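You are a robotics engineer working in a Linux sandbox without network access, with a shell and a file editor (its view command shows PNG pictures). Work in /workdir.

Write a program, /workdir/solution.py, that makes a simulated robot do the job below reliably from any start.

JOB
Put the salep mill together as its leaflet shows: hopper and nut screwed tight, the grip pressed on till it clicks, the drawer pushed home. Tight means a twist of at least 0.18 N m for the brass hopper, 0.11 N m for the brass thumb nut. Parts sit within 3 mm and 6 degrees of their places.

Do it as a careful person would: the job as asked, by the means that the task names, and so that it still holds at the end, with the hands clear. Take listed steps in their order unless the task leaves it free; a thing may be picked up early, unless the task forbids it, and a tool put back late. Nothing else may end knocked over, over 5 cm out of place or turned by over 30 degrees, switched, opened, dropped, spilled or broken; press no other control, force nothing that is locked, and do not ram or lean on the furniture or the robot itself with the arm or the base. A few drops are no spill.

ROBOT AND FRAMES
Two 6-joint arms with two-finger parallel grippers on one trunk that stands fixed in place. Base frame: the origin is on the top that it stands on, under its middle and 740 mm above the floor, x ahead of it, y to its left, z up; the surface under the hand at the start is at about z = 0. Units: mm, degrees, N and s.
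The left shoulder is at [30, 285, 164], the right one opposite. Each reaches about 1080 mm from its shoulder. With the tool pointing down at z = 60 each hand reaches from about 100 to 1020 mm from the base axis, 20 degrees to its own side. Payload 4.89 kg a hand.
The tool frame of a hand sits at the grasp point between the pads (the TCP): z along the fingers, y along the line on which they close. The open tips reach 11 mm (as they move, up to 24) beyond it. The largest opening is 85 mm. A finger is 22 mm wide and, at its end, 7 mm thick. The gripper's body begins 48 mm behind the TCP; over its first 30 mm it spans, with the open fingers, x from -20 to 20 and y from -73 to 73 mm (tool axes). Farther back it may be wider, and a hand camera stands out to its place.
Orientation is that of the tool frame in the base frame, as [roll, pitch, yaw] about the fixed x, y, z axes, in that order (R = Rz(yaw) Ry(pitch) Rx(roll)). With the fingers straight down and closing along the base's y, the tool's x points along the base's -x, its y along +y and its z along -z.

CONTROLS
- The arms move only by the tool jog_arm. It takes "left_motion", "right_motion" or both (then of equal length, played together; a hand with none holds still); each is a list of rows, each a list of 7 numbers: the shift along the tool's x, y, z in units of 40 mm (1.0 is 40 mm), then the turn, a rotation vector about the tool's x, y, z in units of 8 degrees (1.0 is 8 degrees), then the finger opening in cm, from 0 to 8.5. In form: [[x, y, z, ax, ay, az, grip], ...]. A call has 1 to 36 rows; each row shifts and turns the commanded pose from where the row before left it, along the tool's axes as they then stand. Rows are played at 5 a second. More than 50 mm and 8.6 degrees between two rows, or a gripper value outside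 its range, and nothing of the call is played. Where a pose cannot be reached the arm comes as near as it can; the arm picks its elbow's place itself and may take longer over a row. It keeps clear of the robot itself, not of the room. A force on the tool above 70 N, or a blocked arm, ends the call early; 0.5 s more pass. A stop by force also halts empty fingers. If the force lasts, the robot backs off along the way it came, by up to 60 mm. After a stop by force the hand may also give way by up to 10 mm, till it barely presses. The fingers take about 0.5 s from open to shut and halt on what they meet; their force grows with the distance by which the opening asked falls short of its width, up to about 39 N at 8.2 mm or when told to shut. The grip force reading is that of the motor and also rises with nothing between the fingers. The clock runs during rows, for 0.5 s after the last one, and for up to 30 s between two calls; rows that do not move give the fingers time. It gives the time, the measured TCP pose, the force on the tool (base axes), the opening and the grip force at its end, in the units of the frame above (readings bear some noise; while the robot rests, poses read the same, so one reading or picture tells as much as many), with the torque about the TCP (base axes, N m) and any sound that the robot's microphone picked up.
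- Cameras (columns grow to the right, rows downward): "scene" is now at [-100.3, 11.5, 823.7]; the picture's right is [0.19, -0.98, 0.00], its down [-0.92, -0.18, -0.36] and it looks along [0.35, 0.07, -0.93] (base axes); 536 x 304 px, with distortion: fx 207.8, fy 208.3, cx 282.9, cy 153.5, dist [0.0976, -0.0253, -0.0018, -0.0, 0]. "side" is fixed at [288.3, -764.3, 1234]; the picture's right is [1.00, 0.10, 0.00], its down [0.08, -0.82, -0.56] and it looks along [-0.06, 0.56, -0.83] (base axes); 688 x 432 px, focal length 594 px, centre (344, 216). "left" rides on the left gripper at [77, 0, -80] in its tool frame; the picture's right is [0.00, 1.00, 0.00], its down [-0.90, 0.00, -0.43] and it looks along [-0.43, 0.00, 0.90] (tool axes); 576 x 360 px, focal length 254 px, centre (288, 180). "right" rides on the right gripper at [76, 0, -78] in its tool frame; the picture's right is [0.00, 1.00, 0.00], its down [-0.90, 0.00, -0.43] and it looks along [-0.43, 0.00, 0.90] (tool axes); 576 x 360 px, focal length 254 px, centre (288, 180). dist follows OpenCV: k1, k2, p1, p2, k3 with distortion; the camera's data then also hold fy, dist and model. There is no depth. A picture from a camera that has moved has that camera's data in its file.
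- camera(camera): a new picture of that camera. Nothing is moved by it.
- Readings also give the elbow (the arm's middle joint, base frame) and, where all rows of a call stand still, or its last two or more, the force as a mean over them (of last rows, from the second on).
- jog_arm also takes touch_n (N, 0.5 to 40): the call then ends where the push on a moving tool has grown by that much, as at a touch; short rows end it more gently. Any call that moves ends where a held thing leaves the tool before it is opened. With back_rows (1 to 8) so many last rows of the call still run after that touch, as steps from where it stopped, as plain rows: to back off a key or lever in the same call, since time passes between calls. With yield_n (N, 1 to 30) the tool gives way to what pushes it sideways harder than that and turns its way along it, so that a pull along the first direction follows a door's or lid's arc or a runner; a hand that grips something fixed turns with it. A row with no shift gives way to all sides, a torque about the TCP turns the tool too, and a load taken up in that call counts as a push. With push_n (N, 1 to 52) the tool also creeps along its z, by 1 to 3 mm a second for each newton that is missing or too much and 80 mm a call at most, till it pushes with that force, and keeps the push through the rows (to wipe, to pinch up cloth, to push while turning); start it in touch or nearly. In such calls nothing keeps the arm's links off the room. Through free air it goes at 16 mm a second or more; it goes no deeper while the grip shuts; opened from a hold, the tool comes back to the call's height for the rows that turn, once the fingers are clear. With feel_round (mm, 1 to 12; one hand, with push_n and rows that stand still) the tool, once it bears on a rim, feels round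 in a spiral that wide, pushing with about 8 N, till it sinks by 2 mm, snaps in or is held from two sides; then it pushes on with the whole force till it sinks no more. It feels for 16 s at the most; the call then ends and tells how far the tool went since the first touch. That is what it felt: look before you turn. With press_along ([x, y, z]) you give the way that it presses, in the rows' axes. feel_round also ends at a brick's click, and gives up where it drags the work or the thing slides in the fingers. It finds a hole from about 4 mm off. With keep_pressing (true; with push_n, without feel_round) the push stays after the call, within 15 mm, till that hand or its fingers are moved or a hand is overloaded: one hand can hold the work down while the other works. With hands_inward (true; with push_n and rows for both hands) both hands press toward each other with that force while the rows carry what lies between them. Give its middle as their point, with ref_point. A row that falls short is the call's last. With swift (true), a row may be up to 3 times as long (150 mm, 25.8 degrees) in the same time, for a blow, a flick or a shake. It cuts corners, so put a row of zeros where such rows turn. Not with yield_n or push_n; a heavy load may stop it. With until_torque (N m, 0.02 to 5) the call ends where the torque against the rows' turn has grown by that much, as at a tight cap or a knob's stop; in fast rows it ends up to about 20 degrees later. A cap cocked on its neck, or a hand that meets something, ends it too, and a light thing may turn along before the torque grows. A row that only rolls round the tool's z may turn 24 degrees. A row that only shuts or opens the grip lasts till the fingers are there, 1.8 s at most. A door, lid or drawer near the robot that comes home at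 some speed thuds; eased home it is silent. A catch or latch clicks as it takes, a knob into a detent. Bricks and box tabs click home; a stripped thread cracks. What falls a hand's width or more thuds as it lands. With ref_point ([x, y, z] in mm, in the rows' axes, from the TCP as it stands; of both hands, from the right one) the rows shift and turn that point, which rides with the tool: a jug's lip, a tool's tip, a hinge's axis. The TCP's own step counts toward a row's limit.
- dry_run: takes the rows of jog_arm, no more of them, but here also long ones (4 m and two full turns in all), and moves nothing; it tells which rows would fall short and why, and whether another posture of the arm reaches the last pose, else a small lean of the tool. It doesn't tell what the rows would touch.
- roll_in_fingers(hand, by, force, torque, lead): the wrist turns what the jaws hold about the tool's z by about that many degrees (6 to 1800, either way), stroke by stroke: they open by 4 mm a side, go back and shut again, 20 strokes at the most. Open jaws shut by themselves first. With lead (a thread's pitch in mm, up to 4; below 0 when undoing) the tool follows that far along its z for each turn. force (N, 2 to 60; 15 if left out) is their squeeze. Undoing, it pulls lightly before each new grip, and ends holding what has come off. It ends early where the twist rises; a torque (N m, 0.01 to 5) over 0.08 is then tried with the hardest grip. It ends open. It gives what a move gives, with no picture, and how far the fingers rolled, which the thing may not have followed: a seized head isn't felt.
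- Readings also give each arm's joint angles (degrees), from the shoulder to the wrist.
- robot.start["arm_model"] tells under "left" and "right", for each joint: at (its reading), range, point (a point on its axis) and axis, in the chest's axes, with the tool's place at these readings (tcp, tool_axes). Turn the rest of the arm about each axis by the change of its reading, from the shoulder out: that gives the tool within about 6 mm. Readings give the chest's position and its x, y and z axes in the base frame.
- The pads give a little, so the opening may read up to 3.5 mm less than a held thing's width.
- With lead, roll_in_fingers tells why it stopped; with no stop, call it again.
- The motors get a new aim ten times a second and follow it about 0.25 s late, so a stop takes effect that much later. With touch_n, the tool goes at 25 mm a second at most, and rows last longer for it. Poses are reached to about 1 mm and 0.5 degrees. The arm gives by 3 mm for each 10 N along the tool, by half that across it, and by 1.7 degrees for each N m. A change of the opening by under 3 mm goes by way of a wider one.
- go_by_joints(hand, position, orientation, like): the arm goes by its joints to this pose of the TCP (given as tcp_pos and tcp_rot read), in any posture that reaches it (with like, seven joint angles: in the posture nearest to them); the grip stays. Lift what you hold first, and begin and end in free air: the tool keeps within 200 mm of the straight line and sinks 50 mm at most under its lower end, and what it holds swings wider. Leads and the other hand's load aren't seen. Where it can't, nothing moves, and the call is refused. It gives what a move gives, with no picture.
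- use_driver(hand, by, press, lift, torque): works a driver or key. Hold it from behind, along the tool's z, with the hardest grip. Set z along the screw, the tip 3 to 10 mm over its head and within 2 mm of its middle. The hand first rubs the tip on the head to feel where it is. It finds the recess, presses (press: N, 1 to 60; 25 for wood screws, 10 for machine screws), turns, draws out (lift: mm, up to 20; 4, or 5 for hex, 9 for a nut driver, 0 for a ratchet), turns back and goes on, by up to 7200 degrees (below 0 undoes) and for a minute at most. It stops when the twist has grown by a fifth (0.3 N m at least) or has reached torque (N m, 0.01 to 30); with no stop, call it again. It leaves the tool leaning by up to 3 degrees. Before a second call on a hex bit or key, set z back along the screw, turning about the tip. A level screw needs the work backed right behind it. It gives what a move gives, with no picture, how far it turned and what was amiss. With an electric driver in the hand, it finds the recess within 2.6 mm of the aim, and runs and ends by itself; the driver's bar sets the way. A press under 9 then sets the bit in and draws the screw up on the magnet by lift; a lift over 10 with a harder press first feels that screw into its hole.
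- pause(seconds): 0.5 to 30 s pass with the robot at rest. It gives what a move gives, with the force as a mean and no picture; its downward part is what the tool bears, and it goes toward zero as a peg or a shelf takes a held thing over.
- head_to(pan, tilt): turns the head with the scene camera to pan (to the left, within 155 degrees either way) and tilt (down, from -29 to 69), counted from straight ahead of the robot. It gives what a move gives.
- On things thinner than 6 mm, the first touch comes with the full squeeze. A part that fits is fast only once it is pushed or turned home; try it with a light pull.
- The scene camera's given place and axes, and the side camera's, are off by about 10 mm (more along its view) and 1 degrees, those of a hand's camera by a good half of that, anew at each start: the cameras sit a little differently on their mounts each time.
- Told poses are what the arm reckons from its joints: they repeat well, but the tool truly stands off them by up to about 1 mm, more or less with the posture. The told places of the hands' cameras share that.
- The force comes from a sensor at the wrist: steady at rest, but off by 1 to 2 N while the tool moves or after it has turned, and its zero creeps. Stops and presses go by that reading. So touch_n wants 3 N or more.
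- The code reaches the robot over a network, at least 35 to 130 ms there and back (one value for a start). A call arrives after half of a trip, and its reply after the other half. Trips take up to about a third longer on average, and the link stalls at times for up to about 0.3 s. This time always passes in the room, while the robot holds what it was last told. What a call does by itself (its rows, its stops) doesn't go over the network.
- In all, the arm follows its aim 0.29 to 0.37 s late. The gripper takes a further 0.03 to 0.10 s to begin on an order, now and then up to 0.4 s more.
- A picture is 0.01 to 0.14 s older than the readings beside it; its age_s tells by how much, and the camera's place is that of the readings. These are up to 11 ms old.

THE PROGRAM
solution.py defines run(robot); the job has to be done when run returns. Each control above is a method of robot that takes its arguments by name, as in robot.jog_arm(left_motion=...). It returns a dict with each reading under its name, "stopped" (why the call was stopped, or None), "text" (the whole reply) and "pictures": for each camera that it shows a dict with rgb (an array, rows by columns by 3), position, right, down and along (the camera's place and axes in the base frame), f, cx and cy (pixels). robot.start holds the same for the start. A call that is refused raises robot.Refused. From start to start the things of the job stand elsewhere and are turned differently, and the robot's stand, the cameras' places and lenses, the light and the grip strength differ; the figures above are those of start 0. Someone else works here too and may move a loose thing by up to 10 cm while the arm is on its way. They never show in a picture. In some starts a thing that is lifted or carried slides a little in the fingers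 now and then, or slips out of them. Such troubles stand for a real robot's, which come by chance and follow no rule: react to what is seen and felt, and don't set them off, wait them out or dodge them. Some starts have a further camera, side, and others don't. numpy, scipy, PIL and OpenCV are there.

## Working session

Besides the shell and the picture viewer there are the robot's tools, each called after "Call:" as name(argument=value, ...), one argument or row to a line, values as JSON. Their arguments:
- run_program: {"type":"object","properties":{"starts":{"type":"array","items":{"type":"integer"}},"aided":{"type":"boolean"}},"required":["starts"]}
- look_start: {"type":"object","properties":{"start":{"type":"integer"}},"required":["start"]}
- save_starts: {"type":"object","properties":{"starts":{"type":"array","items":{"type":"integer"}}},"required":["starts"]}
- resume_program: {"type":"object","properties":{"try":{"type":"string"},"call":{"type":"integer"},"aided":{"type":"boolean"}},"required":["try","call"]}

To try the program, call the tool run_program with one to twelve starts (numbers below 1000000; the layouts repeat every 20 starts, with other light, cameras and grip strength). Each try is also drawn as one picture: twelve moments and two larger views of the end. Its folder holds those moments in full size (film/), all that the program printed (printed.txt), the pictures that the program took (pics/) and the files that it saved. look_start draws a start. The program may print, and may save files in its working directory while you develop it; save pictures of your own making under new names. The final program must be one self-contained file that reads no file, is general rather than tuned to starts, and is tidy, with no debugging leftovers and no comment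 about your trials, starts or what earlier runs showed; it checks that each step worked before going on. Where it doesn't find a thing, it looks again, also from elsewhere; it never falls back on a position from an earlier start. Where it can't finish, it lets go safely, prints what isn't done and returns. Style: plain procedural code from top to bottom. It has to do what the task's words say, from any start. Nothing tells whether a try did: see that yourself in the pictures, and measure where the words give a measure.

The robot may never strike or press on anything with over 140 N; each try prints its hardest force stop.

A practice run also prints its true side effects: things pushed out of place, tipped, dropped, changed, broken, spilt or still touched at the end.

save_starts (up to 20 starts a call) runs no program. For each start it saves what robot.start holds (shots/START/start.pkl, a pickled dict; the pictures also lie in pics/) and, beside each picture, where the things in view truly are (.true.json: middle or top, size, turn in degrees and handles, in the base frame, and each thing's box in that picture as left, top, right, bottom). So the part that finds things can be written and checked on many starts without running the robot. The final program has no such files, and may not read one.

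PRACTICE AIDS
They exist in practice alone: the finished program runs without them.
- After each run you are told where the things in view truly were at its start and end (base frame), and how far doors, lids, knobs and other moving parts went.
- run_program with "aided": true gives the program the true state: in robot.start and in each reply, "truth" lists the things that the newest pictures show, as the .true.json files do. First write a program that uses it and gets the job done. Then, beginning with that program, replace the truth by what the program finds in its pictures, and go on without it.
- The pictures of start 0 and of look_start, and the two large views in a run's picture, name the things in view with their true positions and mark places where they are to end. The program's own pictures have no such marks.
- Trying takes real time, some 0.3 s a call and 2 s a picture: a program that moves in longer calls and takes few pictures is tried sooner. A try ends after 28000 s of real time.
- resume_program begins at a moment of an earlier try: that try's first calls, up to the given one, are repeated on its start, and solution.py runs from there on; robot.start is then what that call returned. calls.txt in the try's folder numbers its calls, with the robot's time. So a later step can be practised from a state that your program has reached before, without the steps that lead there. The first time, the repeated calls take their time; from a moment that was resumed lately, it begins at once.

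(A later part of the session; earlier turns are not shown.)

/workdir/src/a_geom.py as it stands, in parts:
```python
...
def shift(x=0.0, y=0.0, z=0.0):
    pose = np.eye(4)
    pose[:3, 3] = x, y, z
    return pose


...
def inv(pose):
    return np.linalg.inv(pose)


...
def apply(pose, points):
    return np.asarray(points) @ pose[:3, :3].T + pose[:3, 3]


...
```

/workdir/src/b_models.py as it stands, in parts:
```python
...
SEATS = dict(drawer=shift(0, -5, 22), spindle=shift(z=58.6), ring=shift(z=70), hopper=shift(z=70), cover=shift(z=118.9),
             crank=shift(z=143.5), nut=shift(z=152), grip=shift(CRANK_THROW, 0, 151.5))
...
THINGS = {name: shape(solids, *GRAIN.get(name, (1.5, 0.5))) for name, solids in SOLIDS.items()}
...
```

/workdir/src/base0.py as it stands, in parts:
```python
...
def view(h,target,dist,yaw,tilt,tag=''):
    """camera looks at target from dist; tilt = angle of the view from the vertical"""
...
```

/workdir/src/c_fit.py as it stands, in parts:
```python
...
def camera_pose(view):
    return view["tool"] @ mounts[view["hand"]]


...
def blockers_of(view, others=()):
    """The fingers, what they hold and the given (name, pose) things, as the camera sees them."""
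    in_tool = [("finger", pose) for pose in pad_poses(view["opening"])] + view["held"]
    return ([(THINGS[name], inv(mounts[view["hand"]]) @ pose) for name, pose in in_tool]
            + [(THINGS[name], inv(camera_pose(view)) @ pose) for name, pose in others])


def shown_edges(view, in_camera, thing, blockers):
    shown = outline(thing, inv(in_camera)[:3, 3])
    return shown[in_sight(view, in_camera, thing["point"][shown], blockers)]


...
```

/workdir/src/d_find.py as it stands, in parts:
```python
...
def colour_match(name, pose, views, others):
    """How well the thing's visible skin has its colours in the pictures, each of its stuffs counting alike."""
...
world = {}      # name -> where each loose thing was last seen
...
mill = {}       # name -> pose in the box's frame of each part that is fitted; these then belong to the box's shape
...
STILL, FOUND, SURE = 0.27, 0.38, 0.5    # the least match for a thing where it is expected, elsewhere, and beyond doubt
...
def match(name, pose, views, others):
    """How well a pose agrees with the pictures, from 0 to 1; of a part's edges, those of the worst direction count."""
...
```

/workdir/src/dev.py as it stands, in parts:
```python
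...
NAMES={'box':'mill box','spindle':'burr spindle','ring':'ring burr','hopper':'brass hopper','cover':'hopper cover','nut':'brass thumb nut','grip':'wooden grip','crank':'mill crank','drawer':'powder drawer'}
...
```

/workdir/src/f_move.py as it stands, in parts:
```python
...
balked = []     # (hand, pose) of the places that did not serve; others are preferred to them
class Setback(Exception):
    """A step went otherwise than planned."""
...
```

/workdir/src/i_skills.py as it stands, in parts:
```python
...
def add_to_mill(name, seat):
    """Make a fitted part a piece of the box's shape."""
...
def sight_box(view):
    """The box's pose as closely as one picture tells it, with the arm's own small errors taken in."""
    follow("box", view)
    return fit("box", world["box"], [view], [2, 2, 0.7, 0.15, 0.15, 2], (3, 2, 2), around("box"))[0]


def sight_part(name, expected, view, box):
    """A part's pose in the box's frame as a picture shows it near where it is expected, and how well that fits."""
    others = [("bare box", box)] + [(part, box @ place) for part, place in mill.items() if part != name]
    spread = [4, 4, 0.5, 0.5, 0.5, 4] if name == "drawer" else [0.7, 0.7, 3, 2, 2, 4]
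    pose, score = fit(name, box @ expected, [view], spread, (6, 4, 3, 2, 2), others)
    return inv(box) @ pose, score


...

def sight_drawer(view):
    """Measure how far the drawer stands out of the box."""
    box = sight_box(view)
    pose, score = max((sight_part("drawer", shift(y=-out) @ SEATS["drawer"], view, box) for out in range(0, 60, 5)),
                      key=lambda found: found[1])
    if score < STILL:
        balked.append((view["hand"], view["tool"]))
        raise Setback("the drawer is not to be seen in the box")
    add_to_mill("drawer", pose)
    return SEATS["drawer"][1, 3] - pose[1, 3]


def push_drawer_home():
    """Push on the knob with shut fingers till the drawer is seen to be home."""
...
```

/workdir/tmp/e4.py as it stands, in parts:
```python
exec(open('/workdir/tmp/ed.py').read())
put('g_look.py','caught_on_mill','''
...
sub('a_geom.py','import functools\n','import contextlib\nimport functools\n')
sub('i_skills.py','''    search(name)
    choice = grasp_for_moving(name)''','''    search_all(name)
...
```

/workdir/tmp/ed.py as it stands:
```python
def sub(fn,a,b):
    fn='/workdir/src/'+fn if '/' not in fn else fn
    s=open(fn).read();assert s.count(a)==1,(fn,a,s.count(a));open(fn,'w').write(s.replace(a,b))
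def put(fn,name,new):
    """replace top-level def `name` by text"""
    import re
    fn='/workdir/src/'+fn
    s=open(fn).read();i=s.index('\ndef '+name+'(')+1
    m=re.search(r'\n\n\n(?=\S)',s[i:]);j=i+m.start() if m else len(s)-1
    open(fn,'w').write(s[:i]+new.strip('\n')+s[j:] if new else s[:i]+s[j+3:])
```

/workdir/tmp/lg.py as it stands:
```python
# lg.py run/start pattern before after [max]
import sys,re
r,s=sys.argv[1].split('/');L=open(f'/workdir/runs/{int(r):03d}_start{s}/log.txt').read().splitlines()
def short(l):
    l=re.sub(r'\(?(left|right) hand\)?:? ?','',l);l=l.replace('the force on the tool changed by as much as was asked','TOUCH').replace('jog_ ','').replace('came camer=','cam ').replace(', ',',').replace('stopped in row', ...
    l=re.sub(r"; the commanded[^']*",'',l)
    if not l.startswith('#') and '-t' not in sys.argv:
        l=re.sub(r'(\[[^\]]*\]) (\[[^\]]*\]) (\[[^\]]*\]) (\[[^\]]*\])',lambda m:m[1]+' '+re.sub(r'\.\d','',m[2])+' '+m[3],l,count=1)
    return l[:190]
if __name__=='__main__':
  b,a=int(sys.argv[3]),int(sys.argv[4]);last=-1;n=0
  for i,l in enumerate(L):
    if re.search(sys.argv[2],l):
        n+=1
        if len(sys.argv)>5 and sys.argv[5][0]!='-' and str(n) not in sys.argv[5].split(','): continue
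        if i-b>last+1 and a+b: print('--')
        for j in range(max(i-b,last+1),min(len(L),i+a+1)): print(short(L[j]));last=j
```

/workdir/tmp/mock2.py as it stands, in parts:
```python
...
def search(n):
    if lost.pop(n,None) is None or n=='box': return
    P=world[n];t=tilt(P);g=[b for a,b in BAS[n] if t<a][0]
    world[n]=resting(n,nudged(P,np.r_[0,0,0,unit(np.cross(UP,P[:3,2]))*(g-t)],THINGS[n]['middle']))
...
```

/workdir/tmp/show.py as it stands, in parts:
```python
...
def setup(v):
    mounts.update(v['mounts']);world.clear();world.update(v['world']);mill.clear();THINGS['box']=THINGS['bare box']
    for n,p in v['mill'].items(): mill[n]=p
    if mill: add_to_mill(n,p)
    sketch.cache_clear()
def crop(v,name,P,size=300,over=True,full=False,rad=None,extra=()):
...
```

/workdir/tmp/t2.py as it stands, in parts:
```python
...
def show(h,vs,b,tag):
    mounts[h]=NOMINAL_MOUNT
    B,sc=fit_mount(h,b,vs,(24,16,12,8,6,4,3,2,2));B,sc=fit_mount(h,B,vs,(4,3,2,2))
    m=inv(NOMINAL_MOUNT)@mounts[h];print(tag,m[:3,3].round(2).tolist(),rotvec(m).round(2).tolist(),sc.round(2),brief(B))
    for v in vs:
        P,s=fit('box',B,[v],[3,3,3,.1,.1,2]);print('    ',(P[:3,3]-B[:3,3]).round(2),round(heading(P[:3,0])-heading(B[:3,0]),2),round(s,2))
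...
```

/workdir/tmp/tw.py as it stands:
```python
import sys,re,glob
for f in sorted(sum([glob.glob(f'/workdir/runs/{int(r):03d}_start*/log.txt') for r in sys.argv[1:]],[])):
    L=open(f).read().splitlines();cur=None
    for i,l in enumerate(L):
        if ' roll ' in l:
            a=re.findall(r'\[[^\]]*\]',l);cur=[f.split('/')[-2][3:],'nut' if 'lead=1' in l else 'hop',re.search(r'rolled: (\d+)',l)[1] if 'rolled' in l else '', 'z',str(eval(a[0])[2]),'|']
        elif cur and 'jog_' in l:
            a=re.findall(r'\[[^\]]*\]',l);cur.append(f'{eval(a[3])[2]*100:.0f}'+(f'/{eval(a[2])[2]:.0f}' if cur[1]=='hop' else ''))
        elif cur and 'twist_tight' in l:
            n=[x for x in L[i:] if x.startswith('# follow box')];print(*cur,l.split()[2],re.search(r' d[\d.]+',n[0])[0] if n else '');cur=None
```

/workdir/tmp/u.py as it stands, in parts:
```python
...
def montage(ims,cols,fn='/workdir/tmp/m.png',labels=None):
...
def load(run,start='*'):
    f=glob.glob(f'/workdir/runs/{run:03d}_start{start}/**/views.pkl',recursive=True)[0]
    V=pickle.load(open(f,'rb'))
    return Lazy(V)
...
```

```bash
cd /workdir; grep -h REPORT runs/024_*/log.txt; grep -l leant runs/024_*/log.txt; python tmp/tw.py 24 2>&1 | tail -8; python tmp/lg.py 24/144 "missed its opening" 22 0 1 | cut -c1-170; python tmp/lg.py 24/144 "SETBACK|choose_grasp drawer|load drawer|TRULY|put_down" 0 0 | cut -c1-150 | head -36
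```

```text
# REPORT dra 0.0/0 spi 0.4/1 rin 0.0/0 hop 0.5/0 cov 0.1/0 cra 1.5/1 nut 1.2/1 gri 1.1/1 crank dir 0.0
# REPORT dra 0.7/0 spi 0.4/1 rin 1.0/0 hop 0.5/0 cov 1.0/0 cra 1.3/1 nut 0.8/1 gri 0.4/1 crank dir 1.0
# REPORT dra 0.8/0 spi 0.4/1 rin 0.0/0 hop 0.5/0 cov 0.1/0 cra 2.3/1 nut 1.6/1 gri 1.3/1 crank dir 0.0
# REPORT dra 1.0/0 spi 1.1/0 rin 1.0/0 hop 0.5/0 cov 1.4/0 cra 1.5/0 nut 1.6/0 gri 1.1/0 crank dir 0.0
# REPORT dra 0.0/0 spi 1.1/1 rin 0.0/0 hop 0.5/0 cov 0.1/0 cra 2.3/1 nut 1.2/1 gri 1.1/1 crank dir 1.0
# REPORT dra 1.3/0 spi 0.4/0 rin 0.0/0 hop 0.5/0 cov 0.1/0 cra 1.6/0 nut 0.8/0 gri 0.5/0 crank dir 1.0
_start144 nut 651 z 180.3 | 0 2 2 -3 13 12 13 14 7 11 6 -2 -5 4 11 9 10 15 11 12 12 12 7 22 17 11 8 9 -11 False  d0.7
_start144 nut 21 z 182.2 | -1 -1 0 18 15 20 10 -1 True  d0.7
_start146 hop 703 z 121.2 | 1/-0 4/3 -11/16 35/13 33/15 33/16 18/4 1/0 True  d4.6
_start146 nut 508 z 181.6 | 1 0 0 -1 10 8 18 18 15 17 19 22 20 9 4 True  d0.4
_start151 hop 704 z 122.3 | -4/-1 -9/-1 -14/13 -7/13 -3/13 17/15 23/17 14/17 14/14 13/17 24/19 50/19 60/19 54/4 0/0 True  d1.2
_start151 nut 812 z 179.3 | 2 2 2 9 15 15 17 19 15 17 18 20 19 14 16 18 29 30 29 2 True  d0.3
_start153 hop 703 z 121.3 | -2/0 9/3 5/16 42/16 29/15 41/16 6/-0 1/0 True  d3.3
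_start153 nut 673 z 181.5 | -1 -2 -2 3 14 20 12 14 14 12 14 15 18 25 18 -3 True  d0.4
--
107 right=10 touch=6 394.4 [279.5,92.0,40.2] [165,-51,161] [-0.4,-0.7,-0.2] 67.3 0.1 
108 right=3 395.8 [279.5,92.0,40.3] [165,-51,161] [-0.2,-1.3,0.4] 58.4 27.8 
109 right=5 397.5 [279.3,91.7,84.8] [165,-51,161] [-0.3,-1.1,-1.6] 58.4 27.7 
110 cam right 397.5       view 40
# load drawer [0.48,0.53] [0.6,0.2,0.0] [-0.3,0.6,0.1]  ERR [0.3,-1.3,1.3] true y60.0 t9
111 right=5 399.4 [279.3,91.9,169.1] [165,-51,161] [-0.4,-0.7,-1.9] 58.4 27.2 
112 right=8 401.6 [310.7,42.8,164.5] [-179,-49,-160] [-2.4,-1.3,-3.7] 58.4 27.9 
113 cam right 401.6       view 41
# load drawer [0.53,0.51] [0.2,0.0,0.2] [0.4,-0.1,0.0]  ERR [-0.1,-0.2,2.3] true y110.0 t3
# follow box [0.68] d0.4 [177.7,-4.2,-0.0] y109.5 t0.0 ERR [-0.3,-0.3,-0.0] true y110.0 t0 
# follow crank [0.58] d2.9 [277.0,-126.2,10.0] y-154.3 t0.0 ERR [0.5,-1.4,-0.5] true y-155.0 t0 
114 right=7 404.4 [311.4,42.8,97.6] [179,-49,-160] [-1.8,-0.4,-3.7] 58.4 27.8 
115 right=10 touch=6 407.0 [311.2,43.2,57.5] [-179,-49,-161] [-0.9,-0.8,0.8] 58.4 27.8 
116 cam right 407.0       view 42
# load drawer [0.56,0.55] [0.2,-0.0,0.1] [0.0,0.1,0.0]  ERR [0.1,0.5,1.5] true y109.0 t3
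# follow box [0.71] d0.7 [177.3,-3.8,-0.0] y109.4 t0.0 ERR [-0.7,0.2,-0.0] true y110.0 t0 
117 right=16 touch=5 408.9 [305.8,41.4,57.6] [-179,-49,-161] [0.7,-0.7,-0.1] 58.4 27.4 ['ST 5 TOUCH']
118 right=2 409.9 [311.4,43.3,57.4] [179,-49,-160] [-0.3,-0.2,-0.9] 58.4 27.1 
119 right=16 touch=5 411.5 [303.2,41.3,59.3] [179,-49,-160] [1.2,0.6,0.4] 58.4 27.7 ['ST 5 TOUCH']
120 right=3 412.7 [312.0,42.7,58.7] [179,-49,-161] [0.7,1.0,0.5] 58.4 27.1 
121 right=16 touch=5 414.4 [302.8,40.5,56.9] [179,-49,-161] [0.3,-0.5,-1.1] 58.4 27.0 ['ST 6 TOUCH']
122 right=3 415.6 [311.4,43.3,56.6] [179,-49,-160] [0.2,-0.4,-0.6] 58.4 27.2 
# SETBACK the drawer missed its opening 
# SETBACK the hopper slipped out of the fingers 
# choose_grasp drawer left [-0.0,-32.0,31.7] y90.0 t142.0 [-27. 119. 123.  13.  23. -59.] 
# load drawer [0.53,0.54] [-0.5,-0.4,0.4] [-0.5,-0.3,0.1]  ERR [-0.9,-0.3,2.2] true y1.0 t11
# TRULY MOVED burr spindle [283.0,147.0,63.0] 1.0 [271.0,352.0,16.0] -145.0 89
# SETBACK the drawer slipped out of the fingers 
# choose_grasp drawer right [-0.0,-38.1,34.2] y90.0 t130.0 [ 32. 448.  61.  29.  49. -46.] (5s)
# load drawer [0.48,0.53] [0.6,0.2,0.0] [-0.3,0.6,0.1]  ERR [0.3,-1.3,1.3] true y60.0 t9
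# load drawer [0.53,0.51] [0.2,0.0,0.2] [0.4,-0.1,0.0]  ERR [-0.1,-0.2,2.3] true y110.0 t3
# load drawer [0.56,0.55] [0.2,-0.0,0.1] [0.0,0.1,0.0]  ERR [0.1,0.5,1.5] true y109.0 t3
# SETBACK the drawer missed its opening 
# load drawer [0.54,0.55] [0.5,0.1,-0.1] [-0.4,0.4,0.0]  ERR [0.0,0.5,2.6] true y110.0 t3
# load drawer [0.56,0.56] [0.1,-0.0,0.1] [-0.2,0.1,0.0]  ERR [-0.4,-0.3,1.8] true y109.0 t3
# SETBACK the drawer missed its opening 
# load drawer [0.51,0.49] [0.5,0.5,-0.2] [-0.3,0.1,-0.2]  ERR [-0.3,0.1,1.5] true y110.0 t3
# load drawer [0.51,0.49] [0.1,0.0,-0.2] [0.2,-0.1,-0.3]  ERR [-0.2,0.1,1.6] true y109.0 t3
# SETBACK the drawer missed its opening 
# put_down drawer [289.2,-243.8,14.0] y44.9 t0.4 
# choose_grasp drawer right [0.0,-26.0,33.8] y90.0 t180.0 [  5. 160. 120.  -0.  -0. -50.] 
# load drawer [0.49,0.48] [0.4,-0.4,-0.1] [0.0,-0.0,-0.2]  ERR [-0.8,-0.7,-0.1] true y45.0 t0
# load drawer [0.53,0.54] [0.3,-0.3,-0.5] [1.3,0.3,0.1]  ERR [-0.1,-0.5,0.2] true y108.0 t0
# load drawer [0.53,0.53] [0.1,-0.1,-0.1] [0.4,0.2,0.0]  ERR [-0.5,-0.3,1.1] true y109.0 t1
# load drawer [0.53,0.54] [0.1,-0.0,-0.0] [0.1,0.2,0.0]  ERR [-0.5,-0.4,0.2] true y108.0 t2
# SETBACK the drawer missed its opening 
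# load drawer [0.53,0.53] [0.1,-0.0,-0.5] [-0.0,0.8,0.1]  ERR [-0.6,-0.9,0.4] true y108.0 t2
# load drawer [0.54,0.54] [-0.1,0.1,-0.1] [-0.1,0.0,0.0]  ERR [-0.9,-0.7,0.7] true y108.0 t2
# SETBACK the met something on its way 
# SETBACK the spindle is not where it was {'spindle': [0.08,0.24,0.2,0.27,0.08]}
# SETBACK the ring slipped out of the fingers 
# SETBACK the crank slipped out of the fingers 
```

```bash
cd /workdir; python tmp/lg.py 24/146 "sits askew" 14 2 1 | cut -c1-170; echo; python tmp/lg.py 24/151 "crank" 0 0 | grep -v follow | cut -c1-150 | head -48
```

```text
--
116 right=3 418.9 [362.2,-415.4,152.4] [179,11,120] [1.5,0.7,0.3] 66.8 0.1 
117 cam right 418.9       view 39
# follow drawer [0.47,0.47,0.47] d0.4 [349.8,-394.1,0.0] y30.6 t0.0 ERR [-0.7,0.2,0.0] true y30.0 t0 
118 right=8 422.6 [361.2,-414.4,70.2] [179,11,120] [1.8,0.2,0.5] 66.8 0.0 
119 cam right 422.6       view 40
# follow drawer [0.4,0.41,0.41,0.12] d0.2 [349.6,-393.9,0.1] y30.6 t0.0 ERR [-0.8,0.4,0.1] true y30.0 t0 
120 right=9 touch=6 427.1 [361.6,-414.4,33.6] [179,11,120] [0.3,0.0,-0.3] 66.8 0.1 
121 right=3 429.1 [361.7,-414.5,33.8] [179,12,120] [-0.5,0.0,2.7] 58.0 38.8 
122 right=5 430.9 [361.8,-414.0,78.9] [-179,12,120] [0.0,-0.1,-1.7] 58.0 38.5 
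123 cam right 430.9       view 41
# load drawer [0.58,0.56] [0.6,-0.0,-0.6] [0.4,0.3,0.2]  ERR [-0.9,1.2,0.7] true y30.0 t0
124 right=5 433.0 [361.4,-414.2,163.7] [-179,12,120] [0.7,-0.1,-1.8] 58.0 38.5 
125 right=31 440.0 [117.0,52.2,164.1] [179,12,-2] [0.4,3.0,-5.2] 58.0 38.1 
126 cam right 440.0       view 42
# SETBACK the drawer sits askew in the fingers 
# load drawer [0.19,0.16] [0.0,0.0,0.0] [0.0,-0.0,-0.0]  ERR [0.2,-0.8,2.8] true y-93.0 t4
127 right=25 450.4 [418.0,-456.1,405.4] [-145,0,175] [1.1,1.2,-2.1] 58.0 38.5 

# spot crank [185.8,1.9,0.0] y-153.8 t0.0 0.51 ERR [0.4,0.5,-0.5] true y-154.0 t0 (4s)
# STEP insert crank call 251 t 673.7
# choose_grasp crank right [-1.0,0.0,26.0] y-0.0 t180.0 [ 56. 320. 104.  -0.  -0. -29.] 
# SETBACK the crank slipped out of the fingers 
# spot crank [188.0,1.2,0.0] y-154.3 t0.0 0.67 ERR [0.4,-0.0,-0.5] true y-154.0 t0 
# examine crank [188.0,1.8,1.0] y-154.2 t1.3 0.67 ERR [0.6,0.3,0.5] true y-154.0 t0 (9s)
# choose_grasp crank left [-1.0,0.0,26.0] y-0.0 t180.0 [-55. 322. 107.   1.   0.  81.] 
# load crank [0.76,0.76] [-0.1,-0.1,0.1] [0.1,0.1,0.4]  ERR [1.1,0.0,0.3] true y-155.0 t0
# INJECT crank 11 16
# SETBACK the crank slipped out of the fingers 
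# spot crank [300.5,-14.8,68.8] y-180.0 t6.1 0.34 ERR [116.8,26.9,72.0] true y137.0 t90 
# examine crank [257.1,-16.2,21.6] y-1.3 t0.0 0.25 ERR [143.1,26.0,24.1] true y137.0 t90 (5s)
# spot crank [121.8,-22.1,16.5] y-41.5 t86.9 0.41 ERR [-9.4,-11.5,3.2] true y137.0 t90 
# examine crank [168.4,-75.3,10.2] y137.4 t81.6 0.58 ERR [2.0,0.6,1.0] true y137.0 t90 (11s)
# choose_grasp crank right [22.4,20.9,4.8] y-165.0 t90.0 [ 45. 190.  86.  -8.  14.  93.] 
# load crank [0.67,0.69] [-0.3,0.4,-0.0] [0.2,0.2,1.1]  ERR [3.3,-1.2,2.7] true y137.0 t90
# TRULY MOVED mill crank [352.0,-369.0,16.0] -147.0 [343.0,-356.0,9.0] -145.0 109
# put_down crank [389.1,-357.1,18.6] y-147.8 t35.2 
# spot crank [312.9,-380.1,7.7] y36.5 t81.1 0.39 ERR [5.1,-13.4,3.8] true y-145.0 t109 
# examine crank [379.4,-345.0,14.4] y-145.0 t113.5 0.59 ERR [1.4,0.4,-1.1] true y-145.0 t109 (13s)
# drag_clear crank 
# spot crank [382.0,-348.4,11.7] y-145.6 t95.0 0.59 ERR [1.1,1.1,0.7] true y-146.0 t90 
# examine crank [381.6,-349.3,11.4] y-145.8 t90.0 0.62 ERR [0.6,0.4,0.2] true y-146.0 t90 (8s)
# choose_grasp crank right [28.0,21.6,4.8] y-0.0 t90.0 [-17. 161. 108.  -1.   1.  51.] 
# load crank [0.49,0.56] [0.0,-0.6,-1.1] [-0.0,-3.9,0.1]  ERR [-0.7,1.2,0.1] true y-146.0 t90
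# TRULY MOVED mill crank [429.0,-400.0,21.0] 149.0 [434.0,-391.0,10.0] 151.0 90
# put_down crank [455.6,-425.4,12.8] y146.9 t34.9 
# spot crank [460.3,-419.3,11.6] y150.0 t90.5 0.57 ERR [2.3,-0.0,-0.3] true y151.0 t90 
# examine crank [459.7,-419.3,12.9] y150.1 t90.5 0.60 ERR [1.6,-0.1,0.9] true y151.0 t90 (8s)
# choose_grasp crank right [28.0,21.6,4.8] y-0.0 t90.0 [-17. 243. 106.  -3.  -1. -13.] 
# load crank [0.59,0.51] [-0.3,-0.3,0.1] [0.0,0.2,0.2]  ERR [2.1,0.0,-1.2] true y150.0 t89
# TRULY MOVED mill crank [427.0,-401.0,16.0] 153.0 [433.0,-390.0,10.0] 155.0 90
# put_down crank [456.6,-423.8,12.4] y150.3 t35.0 
# SETBACK no grip on the crank lets it be fitted {'fit': [0.59,0.51]}
# spot crank [459.4,-416.7,11.7] y149.3 t95.0 0.42 ERR [2.6,1.8,0.7] true y155.0 t90 
# examine crank [460.2,-416.0,12.2] y155.3 t93.0 0.61 ERR [0.6,-0.0,-0.1] true y155.0 t90 (7s)
# choose_grasp crank right [28.0,21.6,4.8] y-0.0 t90.0 [-15. 248. 106.  -2.  -3.  -9.] 
# load crank [0.47,0.48] [0.3,-0.6,-0.1] [0.2,-0.2,-0.0]  ERR [0.5,0.7,1.6] true y155.0 t90
# put_down crank [456.6,-424.2,12.8] y149.9 t35.0 
# spot crank [458.5,-424.1,0.0] y150.1 t0.0 0.64 ERR [1.2,-0.7,-0.5] true y150.0 t0 
# examine crank [458.6,-423.3,0.9] y149.9 t4.1 0.60 ERR [0.8,-0.5,0.3] true y150.0 t0 (8s)
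# choose_grasp crank right [-1.0,0.0,26.0] y-0.0 t180.0 [-23. 266. 103.  -1.   4.  -7.] 
# load crank [0.75,0.76] [0.1,0.5,-0.1] [-0.2,0.0,-0.2]  ERR [0.5,0.5,0.8] true y150.0 t0
# load crank [0.79,0.79] [0.0,0.0,0.0] [-0.0,0.0,-0.0]  ERR [-0.5,0.4,0.3] true y-135.0 t0
# load crank [0.78,0.77] [0.0,0.0,-0.0] [-0.0,-0.0,0.0]  ERR [-0.2,0.3,0.9] true y-135.0 t0
# sight_part crank [0.8,-1.1,143.2] y-45.3 t0.4 0.64 
# sight_part crank [-0.1,-0.6,141.9] y-44.9 t0.6 0.56 
# sight_crank [0.3,0.4,143.4] y16.5 t1.2 
```

```bash
cd /workdir; export OMP_NUM_THREADS=1 OPENBLAS_NUM_THREADS=1; python tmp/lg.py 24/144 "missed its opening" 11 22 4 | cut -c1-150; python tmp/lg.py 24/144 "met something" 6 0 | cut -c1-150; cat > tmp/q.py <<'E'
exec(open('/workdir/tmp/show.py').read())
ims=[];L=[]
for a in sys.argv[1:]:
    r,s,i=a.split('/');v=load(int(r),s)[int(i)];setup(v)
    ims.append(crop(v,'box',world['box'],576,full=True,extra=[(a,v['tool']@b) for a,b in v['held']]));L.append(a)
montage(ims,2,labels=L)
E
python tmp/q.py 24/146/41 24/146/42 24/144/42 24/144/58
```

```text
--
178 right=7 546.1 [295.5,7.4,97.4] [178,0,-162] [-3.5,-1.9,-6.6] 58.1 26.9 
179 right=10 touch=6 548.8 [294.6,7.7,57.0] [178,0,-162] [0.1,0.7,-0.1] 58.1 27.5 
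180 cam right 548.8       view 56
# load drawer [0.53,0.54] [0.1,-0.0,-0.0] [0.1,0.2,0.0]  ERR [-0.5,-0.4,0.2] true y108.0 t2
# follow box [0.49,0.2,0.21,0.19,0.4,0.22] d0.0 [171.0,-32.1,-0.0] y108.0 t0.0 ERR [8.0,-23.1,-0.0] true y108.0 t0 
181 right=15 touch=5 550.9 [288.5,6.1,57.3] [178,0,-162] [-0.3,-0.4,-1.1] 58.1 27.6 ['ST 5 TOUCH']
182 right=3 552.3 [294.9,7.1,56.6] [178,0,-161] [-0.1,-0.1,-0.3] 58.1 27.7 
183 right=15 touch=5 553.9 [286.3,4.4,57.0] [178,0,-161] [-0.3,-0.4,-0.8] 58.1 27.0 ['ST 6 TOUCH']
184 right=3 555.2 [294.5,7.3,59.0] [178,0,-162] [-0.5,0.2,-1.6] 58.1 27.6 
185 right=15 touch=5 557.0 [281.0,3.4,55.6] [178,0,-162] [-0.4,-0.6,1.8] 58.1 28.1 ['ST 7 TOUCH']
186 right=4 558.5 [295.3,7.2,55.4] [178,0,-161] [-0.6,0.5,2.0] 58.1 27.1 
# SETBACK the drawer missed its opening 
187 right=6 560.3 [295.1,7.4,163.2] [178,0,-161] [0.4,-0.1,-0.7] 58.1 28.0 
188 right=18 564.9 [417.8,-456.8,404.4] [-145,-0,175] [1.6,1.2,3.9] 58.1 27.2 
189 left_=20 569.5 [169.9,-31.3,259.9] [180,0,120] [-1.2,-0.4,0.4] 59.7 0.0 
190 cam left 569.5       view 57
# spot box [156.3,-9.6,0.0] y107.8 t0.0 0.75 ERR [0.3,1.4,0.0] true y108.0 t0 
191 left_=20 574.6 [417.7,456.0,406.4] [145,0,-175] [-1.8,3.6,-0.6] 59.7 0.1 
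192 right=19 579.1 [280.4,30.1,162.8] [178,0,-162] [0.3,-0.5,0.2] 58.1 27.7 
193 cam right 579.1       view 58
# load drawer [0.53,0.53] [0.1,-0.0,-0.5] [-0.0,0.8,0.1]  ERR [-0.6,-0.9,0.4] true y108.0 t2
# follow box [0.74] d1.2 [156.0,-10.8,-0.0] y107.6 t0.0 ERR [0.0,0.2,-0.0] true y108.0 t0 
# follow spindle [0.09,0.1,0.13] d0.0 [282.4,147.9,10.0] y-1.9 t0.0 ERR [11.4,-204.2,47.0] true y-145.0 t89 
# follow ring [0.48,0.48,0.48,0.49] d0.6 [170.3,201.0,10.0] y24.6 t0.0 ERR [0.3,-1.0,-0.0] true y25.0 t0 
194 right=7 582.4 [279.7,28.0,96.3] [178,1,-162] [0.1,-0.7,-0.3] 58.1 27.8 
195 right=10 touch=6 585.1 [279.8,28.2,56.3] [178,1,-162] [0.4,0.7,-0.2] 58.1 27.6 
196 cam right 585.1       view 59
# load drawer [0.54,0.54] [-0.1,0.1,-0.1] [-0.1,0.0,0.0]  ERR [-0.9,-0.7,0.7] true y108.0 t2
# follow box [0.65] d0.0 [156.0,-10.8,-0.0] y107.6 t0.0 ERR [0.0,0.2,-0.0] true y108.0 t0 
197 right=16 touch=5 589.3 [230.7,12.4,56.3] [178,1,-162] [0.6,0.1,0.8] 58.1 27.7 
198 right=7 touch=3 590.4 [230.7,12.8,55.9] [178,1,-162] [0.0,-0.2,-0.2] 58.1 27.4 ['ST 3 TOUCH']
199 right=3 591.8 [230.7,12.8,55.9] [178,1,-162] [-0.1,-0.3,0.3] 66.7 0.2 
200 right=5 593.5 [230.2,12.4,150.7] [178,1,-162] [-0.9,0.2,0.1] 66.7 0.2 
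# STEP push_drawer_home call 200 t 593.5
--
# sight_drawer 3.7 ERR [-42.2,-12.7,0.0] true y107.0 t0 
204 left_=3 604.8 [242.9,17.9,150.4] [-179,0,107] [-0.8,-0.7,0.2] 0.0 20.3 
205 cam left 604.8       view 61
# follow box [0.55] d1.1 [155.3,-10.6,-0.0] y107.9 t0.0 ERR [-0.7,0.4,-0.0] true y108.0 t0 
206 left_=5 606.8 [243.0,18.3,97.5] [179,-0,107] [-0.6,-0.3,1.2] 0.0 19.9 
207 left_=10 touch=6 608.7 [243.5,17.1,78.2] [179,-0,108] [0.8,-0.1,0.9] 0.0 20.5 ['ST 7 TOUCH']
# SETBACK the met something on its way 
```

View /workdir/tmp/m.png

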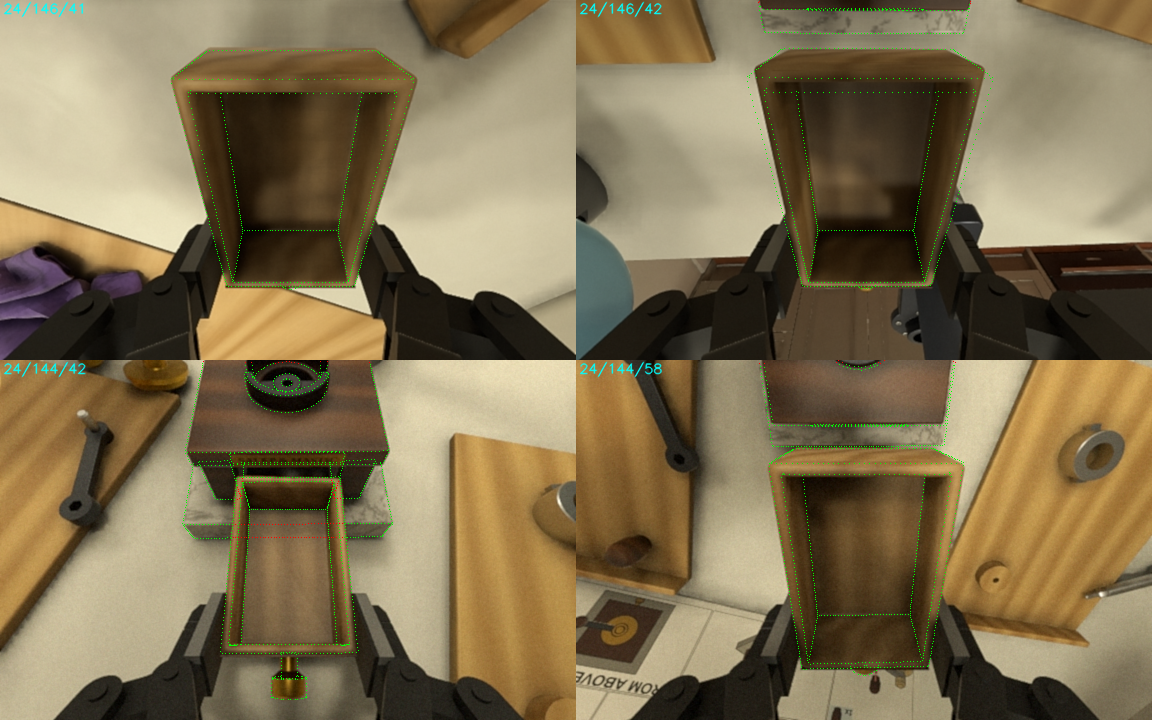

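```bash
cd /workdir; export OMP_NUM_THREADS=1 OPENBLAS_NUM_THREADS=1; cat > tmp/sd.py <<'E'
exec(open('/workdir/tmp/show.py').read())
import re
ims=[]
for d in sorted(glob.glob('/workdir/runs/0[12]*'))[int(sys.argv[1])::2]:
    r,s=os.path.basename(d).split('_start');r=int(r)
    if r not in (20,22,23,24): continue
    try: V=load(r,s)
    except Exception: continue
    for l in open(d+'/log.txt'):
        m=re.search(r'view (\d+)',l)
        if m: last=int(m[1])
        if not l.startswith('# sight_drawer'): continue
        v=V[last];setup(v);box=sight_box(v);T=v['truth']
        true=SEATS['drawer'][1,3]-9-apply(inv(box),T[NAMES['drawer']]['centre'])[1]
        others=[("bare box",box)]+[(p,box@q) for p,q in mill.items() if p!='drawer']
        F=[]
        for out in range(0,60,5):
            P,sc=sight_part('drawer',shift(y=-out)@SEATS['drawer'],v,box);C=inv(camera_pose(v))@box@P
            n=len(shown_edges(v,C,THINGS['drawer'],blockers_of(v,others)))
            F.append((SEATS['drawer'][1,3]-P[1,3],sc,match('drawer',box@P,[v],others),colour_match('drawer',box@P,[v],others),n))
        F=np.array(F);good=np.abs(F[:,0]-true)<2.5
        def best(k): return F[k][F[k][:,2].argmax()].round(2).tolist() if k.any() else None
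        print(r,s,last,round(true,1),l.split()[2],best(good),best(~good),F[~good][:,1].max().round(2),flush=True)
E
(timeout 500 python tmp/sd.py 0 > tmp/o0.txt 2>&1 &  timeout 500 python tmp/sd.py 1 > tmp/o1.txt 2>&1; wait); cat tmp/o0.txt tmp/o1.txt | tr -d ',' | sort
```

```text
20 60 106 0.6 1.2 [1.21 0.51 0.27 0.3 183.0] [4.3 0.47 0.25 0.17 214.0] 0.47
20 60 23 45.1 45.3 [45.3 0.66 0.51 0.49 417.0] [49.5 0.57 0.38 0.39 428.0] 0.57
20 60 25 -0.3 1.2 [1.21 0.52 0.31 0.18 204.0] [5.62 0.41 0.25 0.17 251.0] 0.41
20 62 23 46.0 46.5 [46.49 0.65 0.49 0.38 422.0] [38.6 0.52 0.34 0.38 386.0] 0.52
20 62 25 0.7 0.8 [0.76 0.57 0.35 0.31 166.0] [7.74 0.35 0.22 0.22 260.0] 0.42
20 62 82 0.2 0.6 [0.59 0.6 0.35 0.19 174.0] [9.84 0.44 0.24 0.29 262.0] 0.44
20 63 32 47.2 47.2 [47.17 0.68 0.62 0.55 425.0] [42.3 0.49 0.33 0.47 390.0] 0.49
20 63 34 -0.2 -0.2 [-0.18 0.53 0.34 0.25 159.0] [9.74 0.3 0.18 0.17 271.0] 0.32
20 63 95 0.8 0.4 [0.41 0.56 0.39 0.28 160.0] [3.85 0.42 0.25 0.2 208.0] 0.42
20 64 32 44.2 43.9 [43.88 0.57 0.46 0.4 386.0] [49.79 0.44 0.28 0.41 410.0] 0.48
20 64 34 0.2 0.3 [0.28 0.56 0.33 0.21 159.0] [5.73 0.37 0.16 0.15 251.0] 0.38
20 64 86 -0.0 0.3 [0.28 0.71 0.32 0.33 132.0] [3.25 0.43 0.25 0.21 190.0] 0.44
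20 69 23 47.0 47.2 [47.25 0.69 0.66 0.66 409.0] [53.05 0.5 0.29 0.41 428.0] 0.51
20 69 25 0.2 1.3 [1.34 0.63 0.37 0.19 201.0] [4.01 0.37 0.22 0.16 219.0] 0.37
20 69 76 0.2 1.2 [1.25 0.57 0.33 0.19 180.0] [3.83 0.44 0.24 0.15 208.0] 0.44
20 72 21 47.3 46.6 [46.64 0.68 0.52 0.49 427.0] [42.95 0.59 0.4 0.45 408.0] 0.59
20 72 23 -0.4 0.5 [0.48 0.44 0.28 0.21 172.0] [7.79 0.28 0.16 0.16 260.0] 0.28
20 72 79 -0.2 1.0 [1.01 0.49 0.3 0.25 173.0] [3.97 0.42 0.2 0.15 209.0] 0.42
20 73 166 -0.5 0.1 [0.08 0.71 0.42 0.38 72.0] [2.84 0.64 0.3 0.18 200.0] 0.64
20 73 22 45.1 45.8 [45.76 0.64 0.54 0.52 390.0] [49.87 0.51 0.36 0.5 408.0] 0.6
20 73 24 -0.4 0.0 [0.0 0.66 0.35 0.36 65.0] [6.91 0.5 0.25 0.38 114.0] 0.5
22 120 31 45.0 45.2 [45.2 0.76 0.67 0.48 411.0] [41.94 0.64 0.4 0.44 360.0] 0.64
22 120 33 -0.9 0.7 [0.74 0.63 0.33 0.17 162.0] [5.6 0.4 0.19 0.13 249.0] 0.4
22 120 84 0.0 0.6 [0.64 0.52 0.32 0.24 177.0] [9.46 0.45 0.31 0.32 264.0] 0.45
22 128 19 46.9 47.1 [47.09 0.57 0.45 0.46 414.0] [39.87 0.5 0.36 0.39 398.0] 0.5
22 128 21 -0.7 0.6 [0.62 0.62 0.4 0.22 175.0] [6.21 0.36 0.16 0.15 250.0] 0.36
22 128 74 -0.5 0.7 [0.67 0.58 0.34 0.2 180.0] [8.91 0.42 0.29 0.31 263.0] 0.44
22 130 106 0.0 0.3 [0.34 0.56 0.31 0.17 157.0] [9.29 0.48 0.34 0.28 270.0] 0.51
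22 130 33 49.8 49.5 [49.46 0.66 0.52 0.38 474.0] [45.94 0.61 0.48 0.51 452.0] 0.61
22 130 35 0.5 1.2 [1.19 0.59 0.28 0.18 200.0] [3.78 0.37 0.22 0.14 219.0] 0.39
22 131 31 44.8 45.1 [45.14 0.76 0.61 0.41 404.0] [48.84 0.54 0.33 0.36 419.0] 0.54
22 131 33 -0.6 1.2 [1.17 0.53 0.33 0.2 166.0] [2.81 0.38 0.2 0.14 202.0] 0.38
22 131 82 -0.0 1.1 [1.05 0.56 0.34 0.22 163.0] [4.0 0.43 0.25 0.19 209.0] 0.43
22 134 25 46.0 46.0 [46.01 0.61 0.49 0.41 408.0] [35.06 0.45 0.29 0.32 381.0] 0.45
22 134 27 0.3 0.8 [0.82 0.61 0.36 0.16 172.0] [6.11 0.4 0.2 0.16 250.0] 0.4
22 134 78 0.1 0.5 [0.53 0.58 0.35 0.25 161.0] [3.18 0.44 0.25 0.17 205.0] 0.44
22 137 24 45.4 45.4 [45.44 0.62 0.49 0.46 414.0] [35.89 0.46 0.33 0.44 376.0] 0.47
22 137 26 0.6 0.4 [0.42 0.56 0.29 0.28 190.0] [5.12 0.42 0.24 0.25 244.0] 0.42
22 137 80 0.1 1.1 [1.1 0.48 0.29 0.23 195.0] [5.52 0.46 0.31 0.33 244.0] 0.46
23 125 29 45.4 46.5 [46.66 0.61 0.49 0.36 456.0] [37.57 0.52 0.36 0.36 412.0] 0.52
23 125 31 -0.9 0.3 [0.34 0.57 0.34 0.28 191.0] [4.68 0.43 0.26 0.28 245.0] 0.43
23 135 130 0.4 0.4 [0.37 0.5 0.3 0.33 161.0] [3.45 0.45 0.29 0.25 207.0] 0.45
23 135 36 46.2 46.7 [46.74 0.72 0.56 0.46 412.0] [39.43 0.51 0.29 0.39 398.0] 0.51
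23 135 38 0.5 0.0 [0.04 0.52 0.31 0.24 50.0] [7.77 0.46 0.17 0.36 113.0] 0.46
23 136 139 -0.2 1.0 [1.0 0.49 0.26 0.23 172.0] [5.63 0.34 0.17 0.13 247.0] 0.34
23 136 41 46.6 46.4 [46.42 0.59 0.54 0.67 409.0] [43.19 0.49 0.44 0.55 415.0] 0.49
23 136 43 0.2 -0.1 [-0.06 0.43 0.26 0.24 153.0] [3.49 0.33 0.19 0.22 206.0] 0.33
23 139 133 -0.0 0.7 [0.66 0.62 0.37 0.22 172.0] [8.92 0.47 0.27 0.23 263.0] 0.47
23 139 23 47.0 46.5 [46.52 0.64 0.55 0.5 432.0] [38.64 0.54 0.38 0.33 389.0] 0.54
23 139 25 0.3 0.6 [0.62 0.58 0.31 0.22 206.0] [4.6 0.47 0.25 0.26 245.0] 0.47
23 142 25 46.0 47.9 [47.94 0.61 0.47 0.35 423.0] [38.39 0.5 0.37 0.33 385.0] 0.5
23 142 27 -0.8 0.9 [0.91 0.58 0.34 0.24 212.0] [5.27 0.42 0.21 0.24 249.0] 0.42
23 142 90 -0.2 0.5 [0.52 0.6 0.34 0.23 175.0] [5.4 0.47 0.32 0.27 243.0] 0.47
24 125 121 -1.1 0.4 [0.37 0.51 0.32 0.21 156.0] [5.82 0.42 0.25 0.24 247.0] 0.42
24 125 35 45.7 46.7 [46.74 0.62 0.47 0.37 423.0] [37.78 0.5 0.35 0.35 391.0] 0.5
24 125 37 -0.1 0.3 [0.26 0.58 0.3 0.25 191.0] [4.59 0.43 0.25 0.26 243.0] 0.43
24 138 133 -0.4 0.6 [0.58 0.51 0.31 0.2 181.0] [5.23 0.48 0.32 0.23 243.0] 0.48
24 138 37 45.3 46.4 [46.43 0.62 0.5 0.4 423.0] [41.6 0.46 0.33 0.52 399.0] 0.48
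24 138 39 -0.1 0.7 [0.69 0.55 0.3 0.24 215.0] [4.39 0.44 0.26 0.28 242.0] 0.44
24 144 147 -0.4 0.4 [0.39 0.75 0.46 0.42 75.0] [4.53 0.45 0.24 0.23 151.0] 0.52
24 144 60 47.5 3.7 [47.29 0.53 0.37 0.35 394.0] [55.56 0.41 0.28 0.39 429.0] 0.62
24 144 62 48.0 47.3 [47.32 0.58 0.56 0.6 406.0] [-1.23 0.57 0.28 0.2 138.0] 0.57
24 144 64 0.3 7.4 [-0.06 0.46 0.27 0.44 43.0] [7.44 0.49 0.27 0.41 113.0] 0.49
24 144 66 -0.0 -0.5 [-0.46 0.52 0.24 0.4 42.0] [9.58 0.37 0.24 0.26 140.0] 0.4
24 146 172 0.2 0.6 [0.61 0.64 0.4 0.29 163.0] [3.79 0.4 0.26 0.21 220.0] 0.4
24 146 55 46.4 46.6 [46.57 0.74 0.61 0.47 420.0] [40.99 0.53 0.32 0.44 384.0] 0.53
24 146 57 -0.0 0.8 [0.85 0.57 0.38 0.25 173.0] [3.84 0.4 0.24 0.18 216.0] 0.4
24 151 148 0.3 1.2 [1.18 0.65 0.4 0.19 182.0] [4.0 0.48 0.27 0.16 210.0] 0.48
24 151 32 46.7 46.7 [46.7 0.78 0.65 0.45 412.0] [39.44 0.53 0.28 0.24 393.0] 0.53
24 151 34 -0.0 1.2 [1.21 0.62 0.39 0.19 172.0] [5.26 0.38 0.23 0.18 247.0] 0.38
24 153 100 -0.7 -0.2 [-0.19 0.65 0.33 0.41 71.0] [6.78 0.43 0.25 0.15 218.0] 0.43
24 153 22 46.3 46.0 [45.98 0.58 0.54 0.63 398.0] [0.18 0.5 0.31 0.25 150.0] 0.5
24 153 24 0.3 -0.1 [-0.14 0.53 0.24 0.25 63.0] [6.86 0.46 0.2 0.42 115.0] 0.46
```

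```bash
cd /workdir; export OMP_NUM_THREADS=1 OPENBLAS_NUM_THREADS=1; python - <<'E'
exec(open('tmp/ed.py').read())
put('i_skills.py','sight_drawer','''
def sight_drawer(view):
    """Measure how far the drawer stands out of the box; it counts as pushed in only if it doesn't show farther out."""
    box = sight_box(view)
    pushed, drawn = (max((sight_part("drawer", shift(y=-out) @ SEATS["drawer"], view, box) for out in outs), key=credit)
                     for outs in (range(0, 20, 5), range(25, 65, 5)))
    pose, score = drawn if drawn[1] > pushed[1] - 0.12 * (mill["drawer"][1, 3] < -25) else pushed
    if score < STILL:
        balked.append((view["hand"], view["tool"]))
        raise Setback("the drawer is not to be seen in the box")
    add_to_mill("drawer", pose)
    return SEATS["drawer"][1, 3] - pose[1, 3]
''')
s=open('tmp/sd.py').read()
i=s.index("        F=[]");s=s[:i]+'''        F=[]
        for out in range(0,65,5):
            P,sc=sight_part('drawer',shift(y=-out)@SEATS['drawer'],v,box)
            F.append((SEATS['drawer'][1,3]-P[1,3],sc,match('drawer',box@P,[v],others)))
        F=np.array(F);k=F[:,0]>22
        print(r,s,last,round(true),*F[~k][F[~k][:,1].argmax()].round(2),*F[k][F[k][:,1].argmax()].round(2),flush=True)
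'''
open('tmp/sd.py','w').write(s)
E
(timeout 500 python tmp/sd.py 0 > tmp/o0.txt 2>&1 &  timeout 500 python tmp/sd.py 1 > tmp/o1.txt 2>&1; wait); cat tmp/o0.txt tmp/o1.txt | python -c "
import numpy as np,sys
A=np.loadtxt(sys.stdin);np.set_printoptions(suppress=True,precision=2,linewidth=150)
for k in (A[:,3]>20,A[:,3]<20):
    B=A[k];print(len(B),'fit diff',np.sort(B[:,8]-B[:,5])[[0,1,2,-3,-2,-1]],'match diff',np.sort(B[:,9]-B[:,6])[[0,1,2,-3,-2,-1]],'drawn fit',np.sort(B[:,8])[[0,1,2,-3,-2,-1]],'drawn match',np.sort(B[:,9])[[0,1,2,-3,-2,-1]])
"
```

```text
25 fit diff [-0.09  0.01  0.04  0.38  0.39  0.4 ] match diff [0.21 0.23 0.24 0.46 0.47 0.48] drawn fit [0.53 0.57 0.57 0.76 0.76 0.78] drawn match [0.37 0.45 0.46 0.65 0.66 0.67]
48 fit diff [-0.53 -0.47 -0.43 -0.23 -0.21 -0.19] match diff [-0.37 -0.31 -0.3  -0.15 -0.15 -0.15] drawn fit [0.09 0.13 0.14 0.35 0.35 0.38] drawn match [0.02 0.05 0.05 0.15 0.16 0.16]
```

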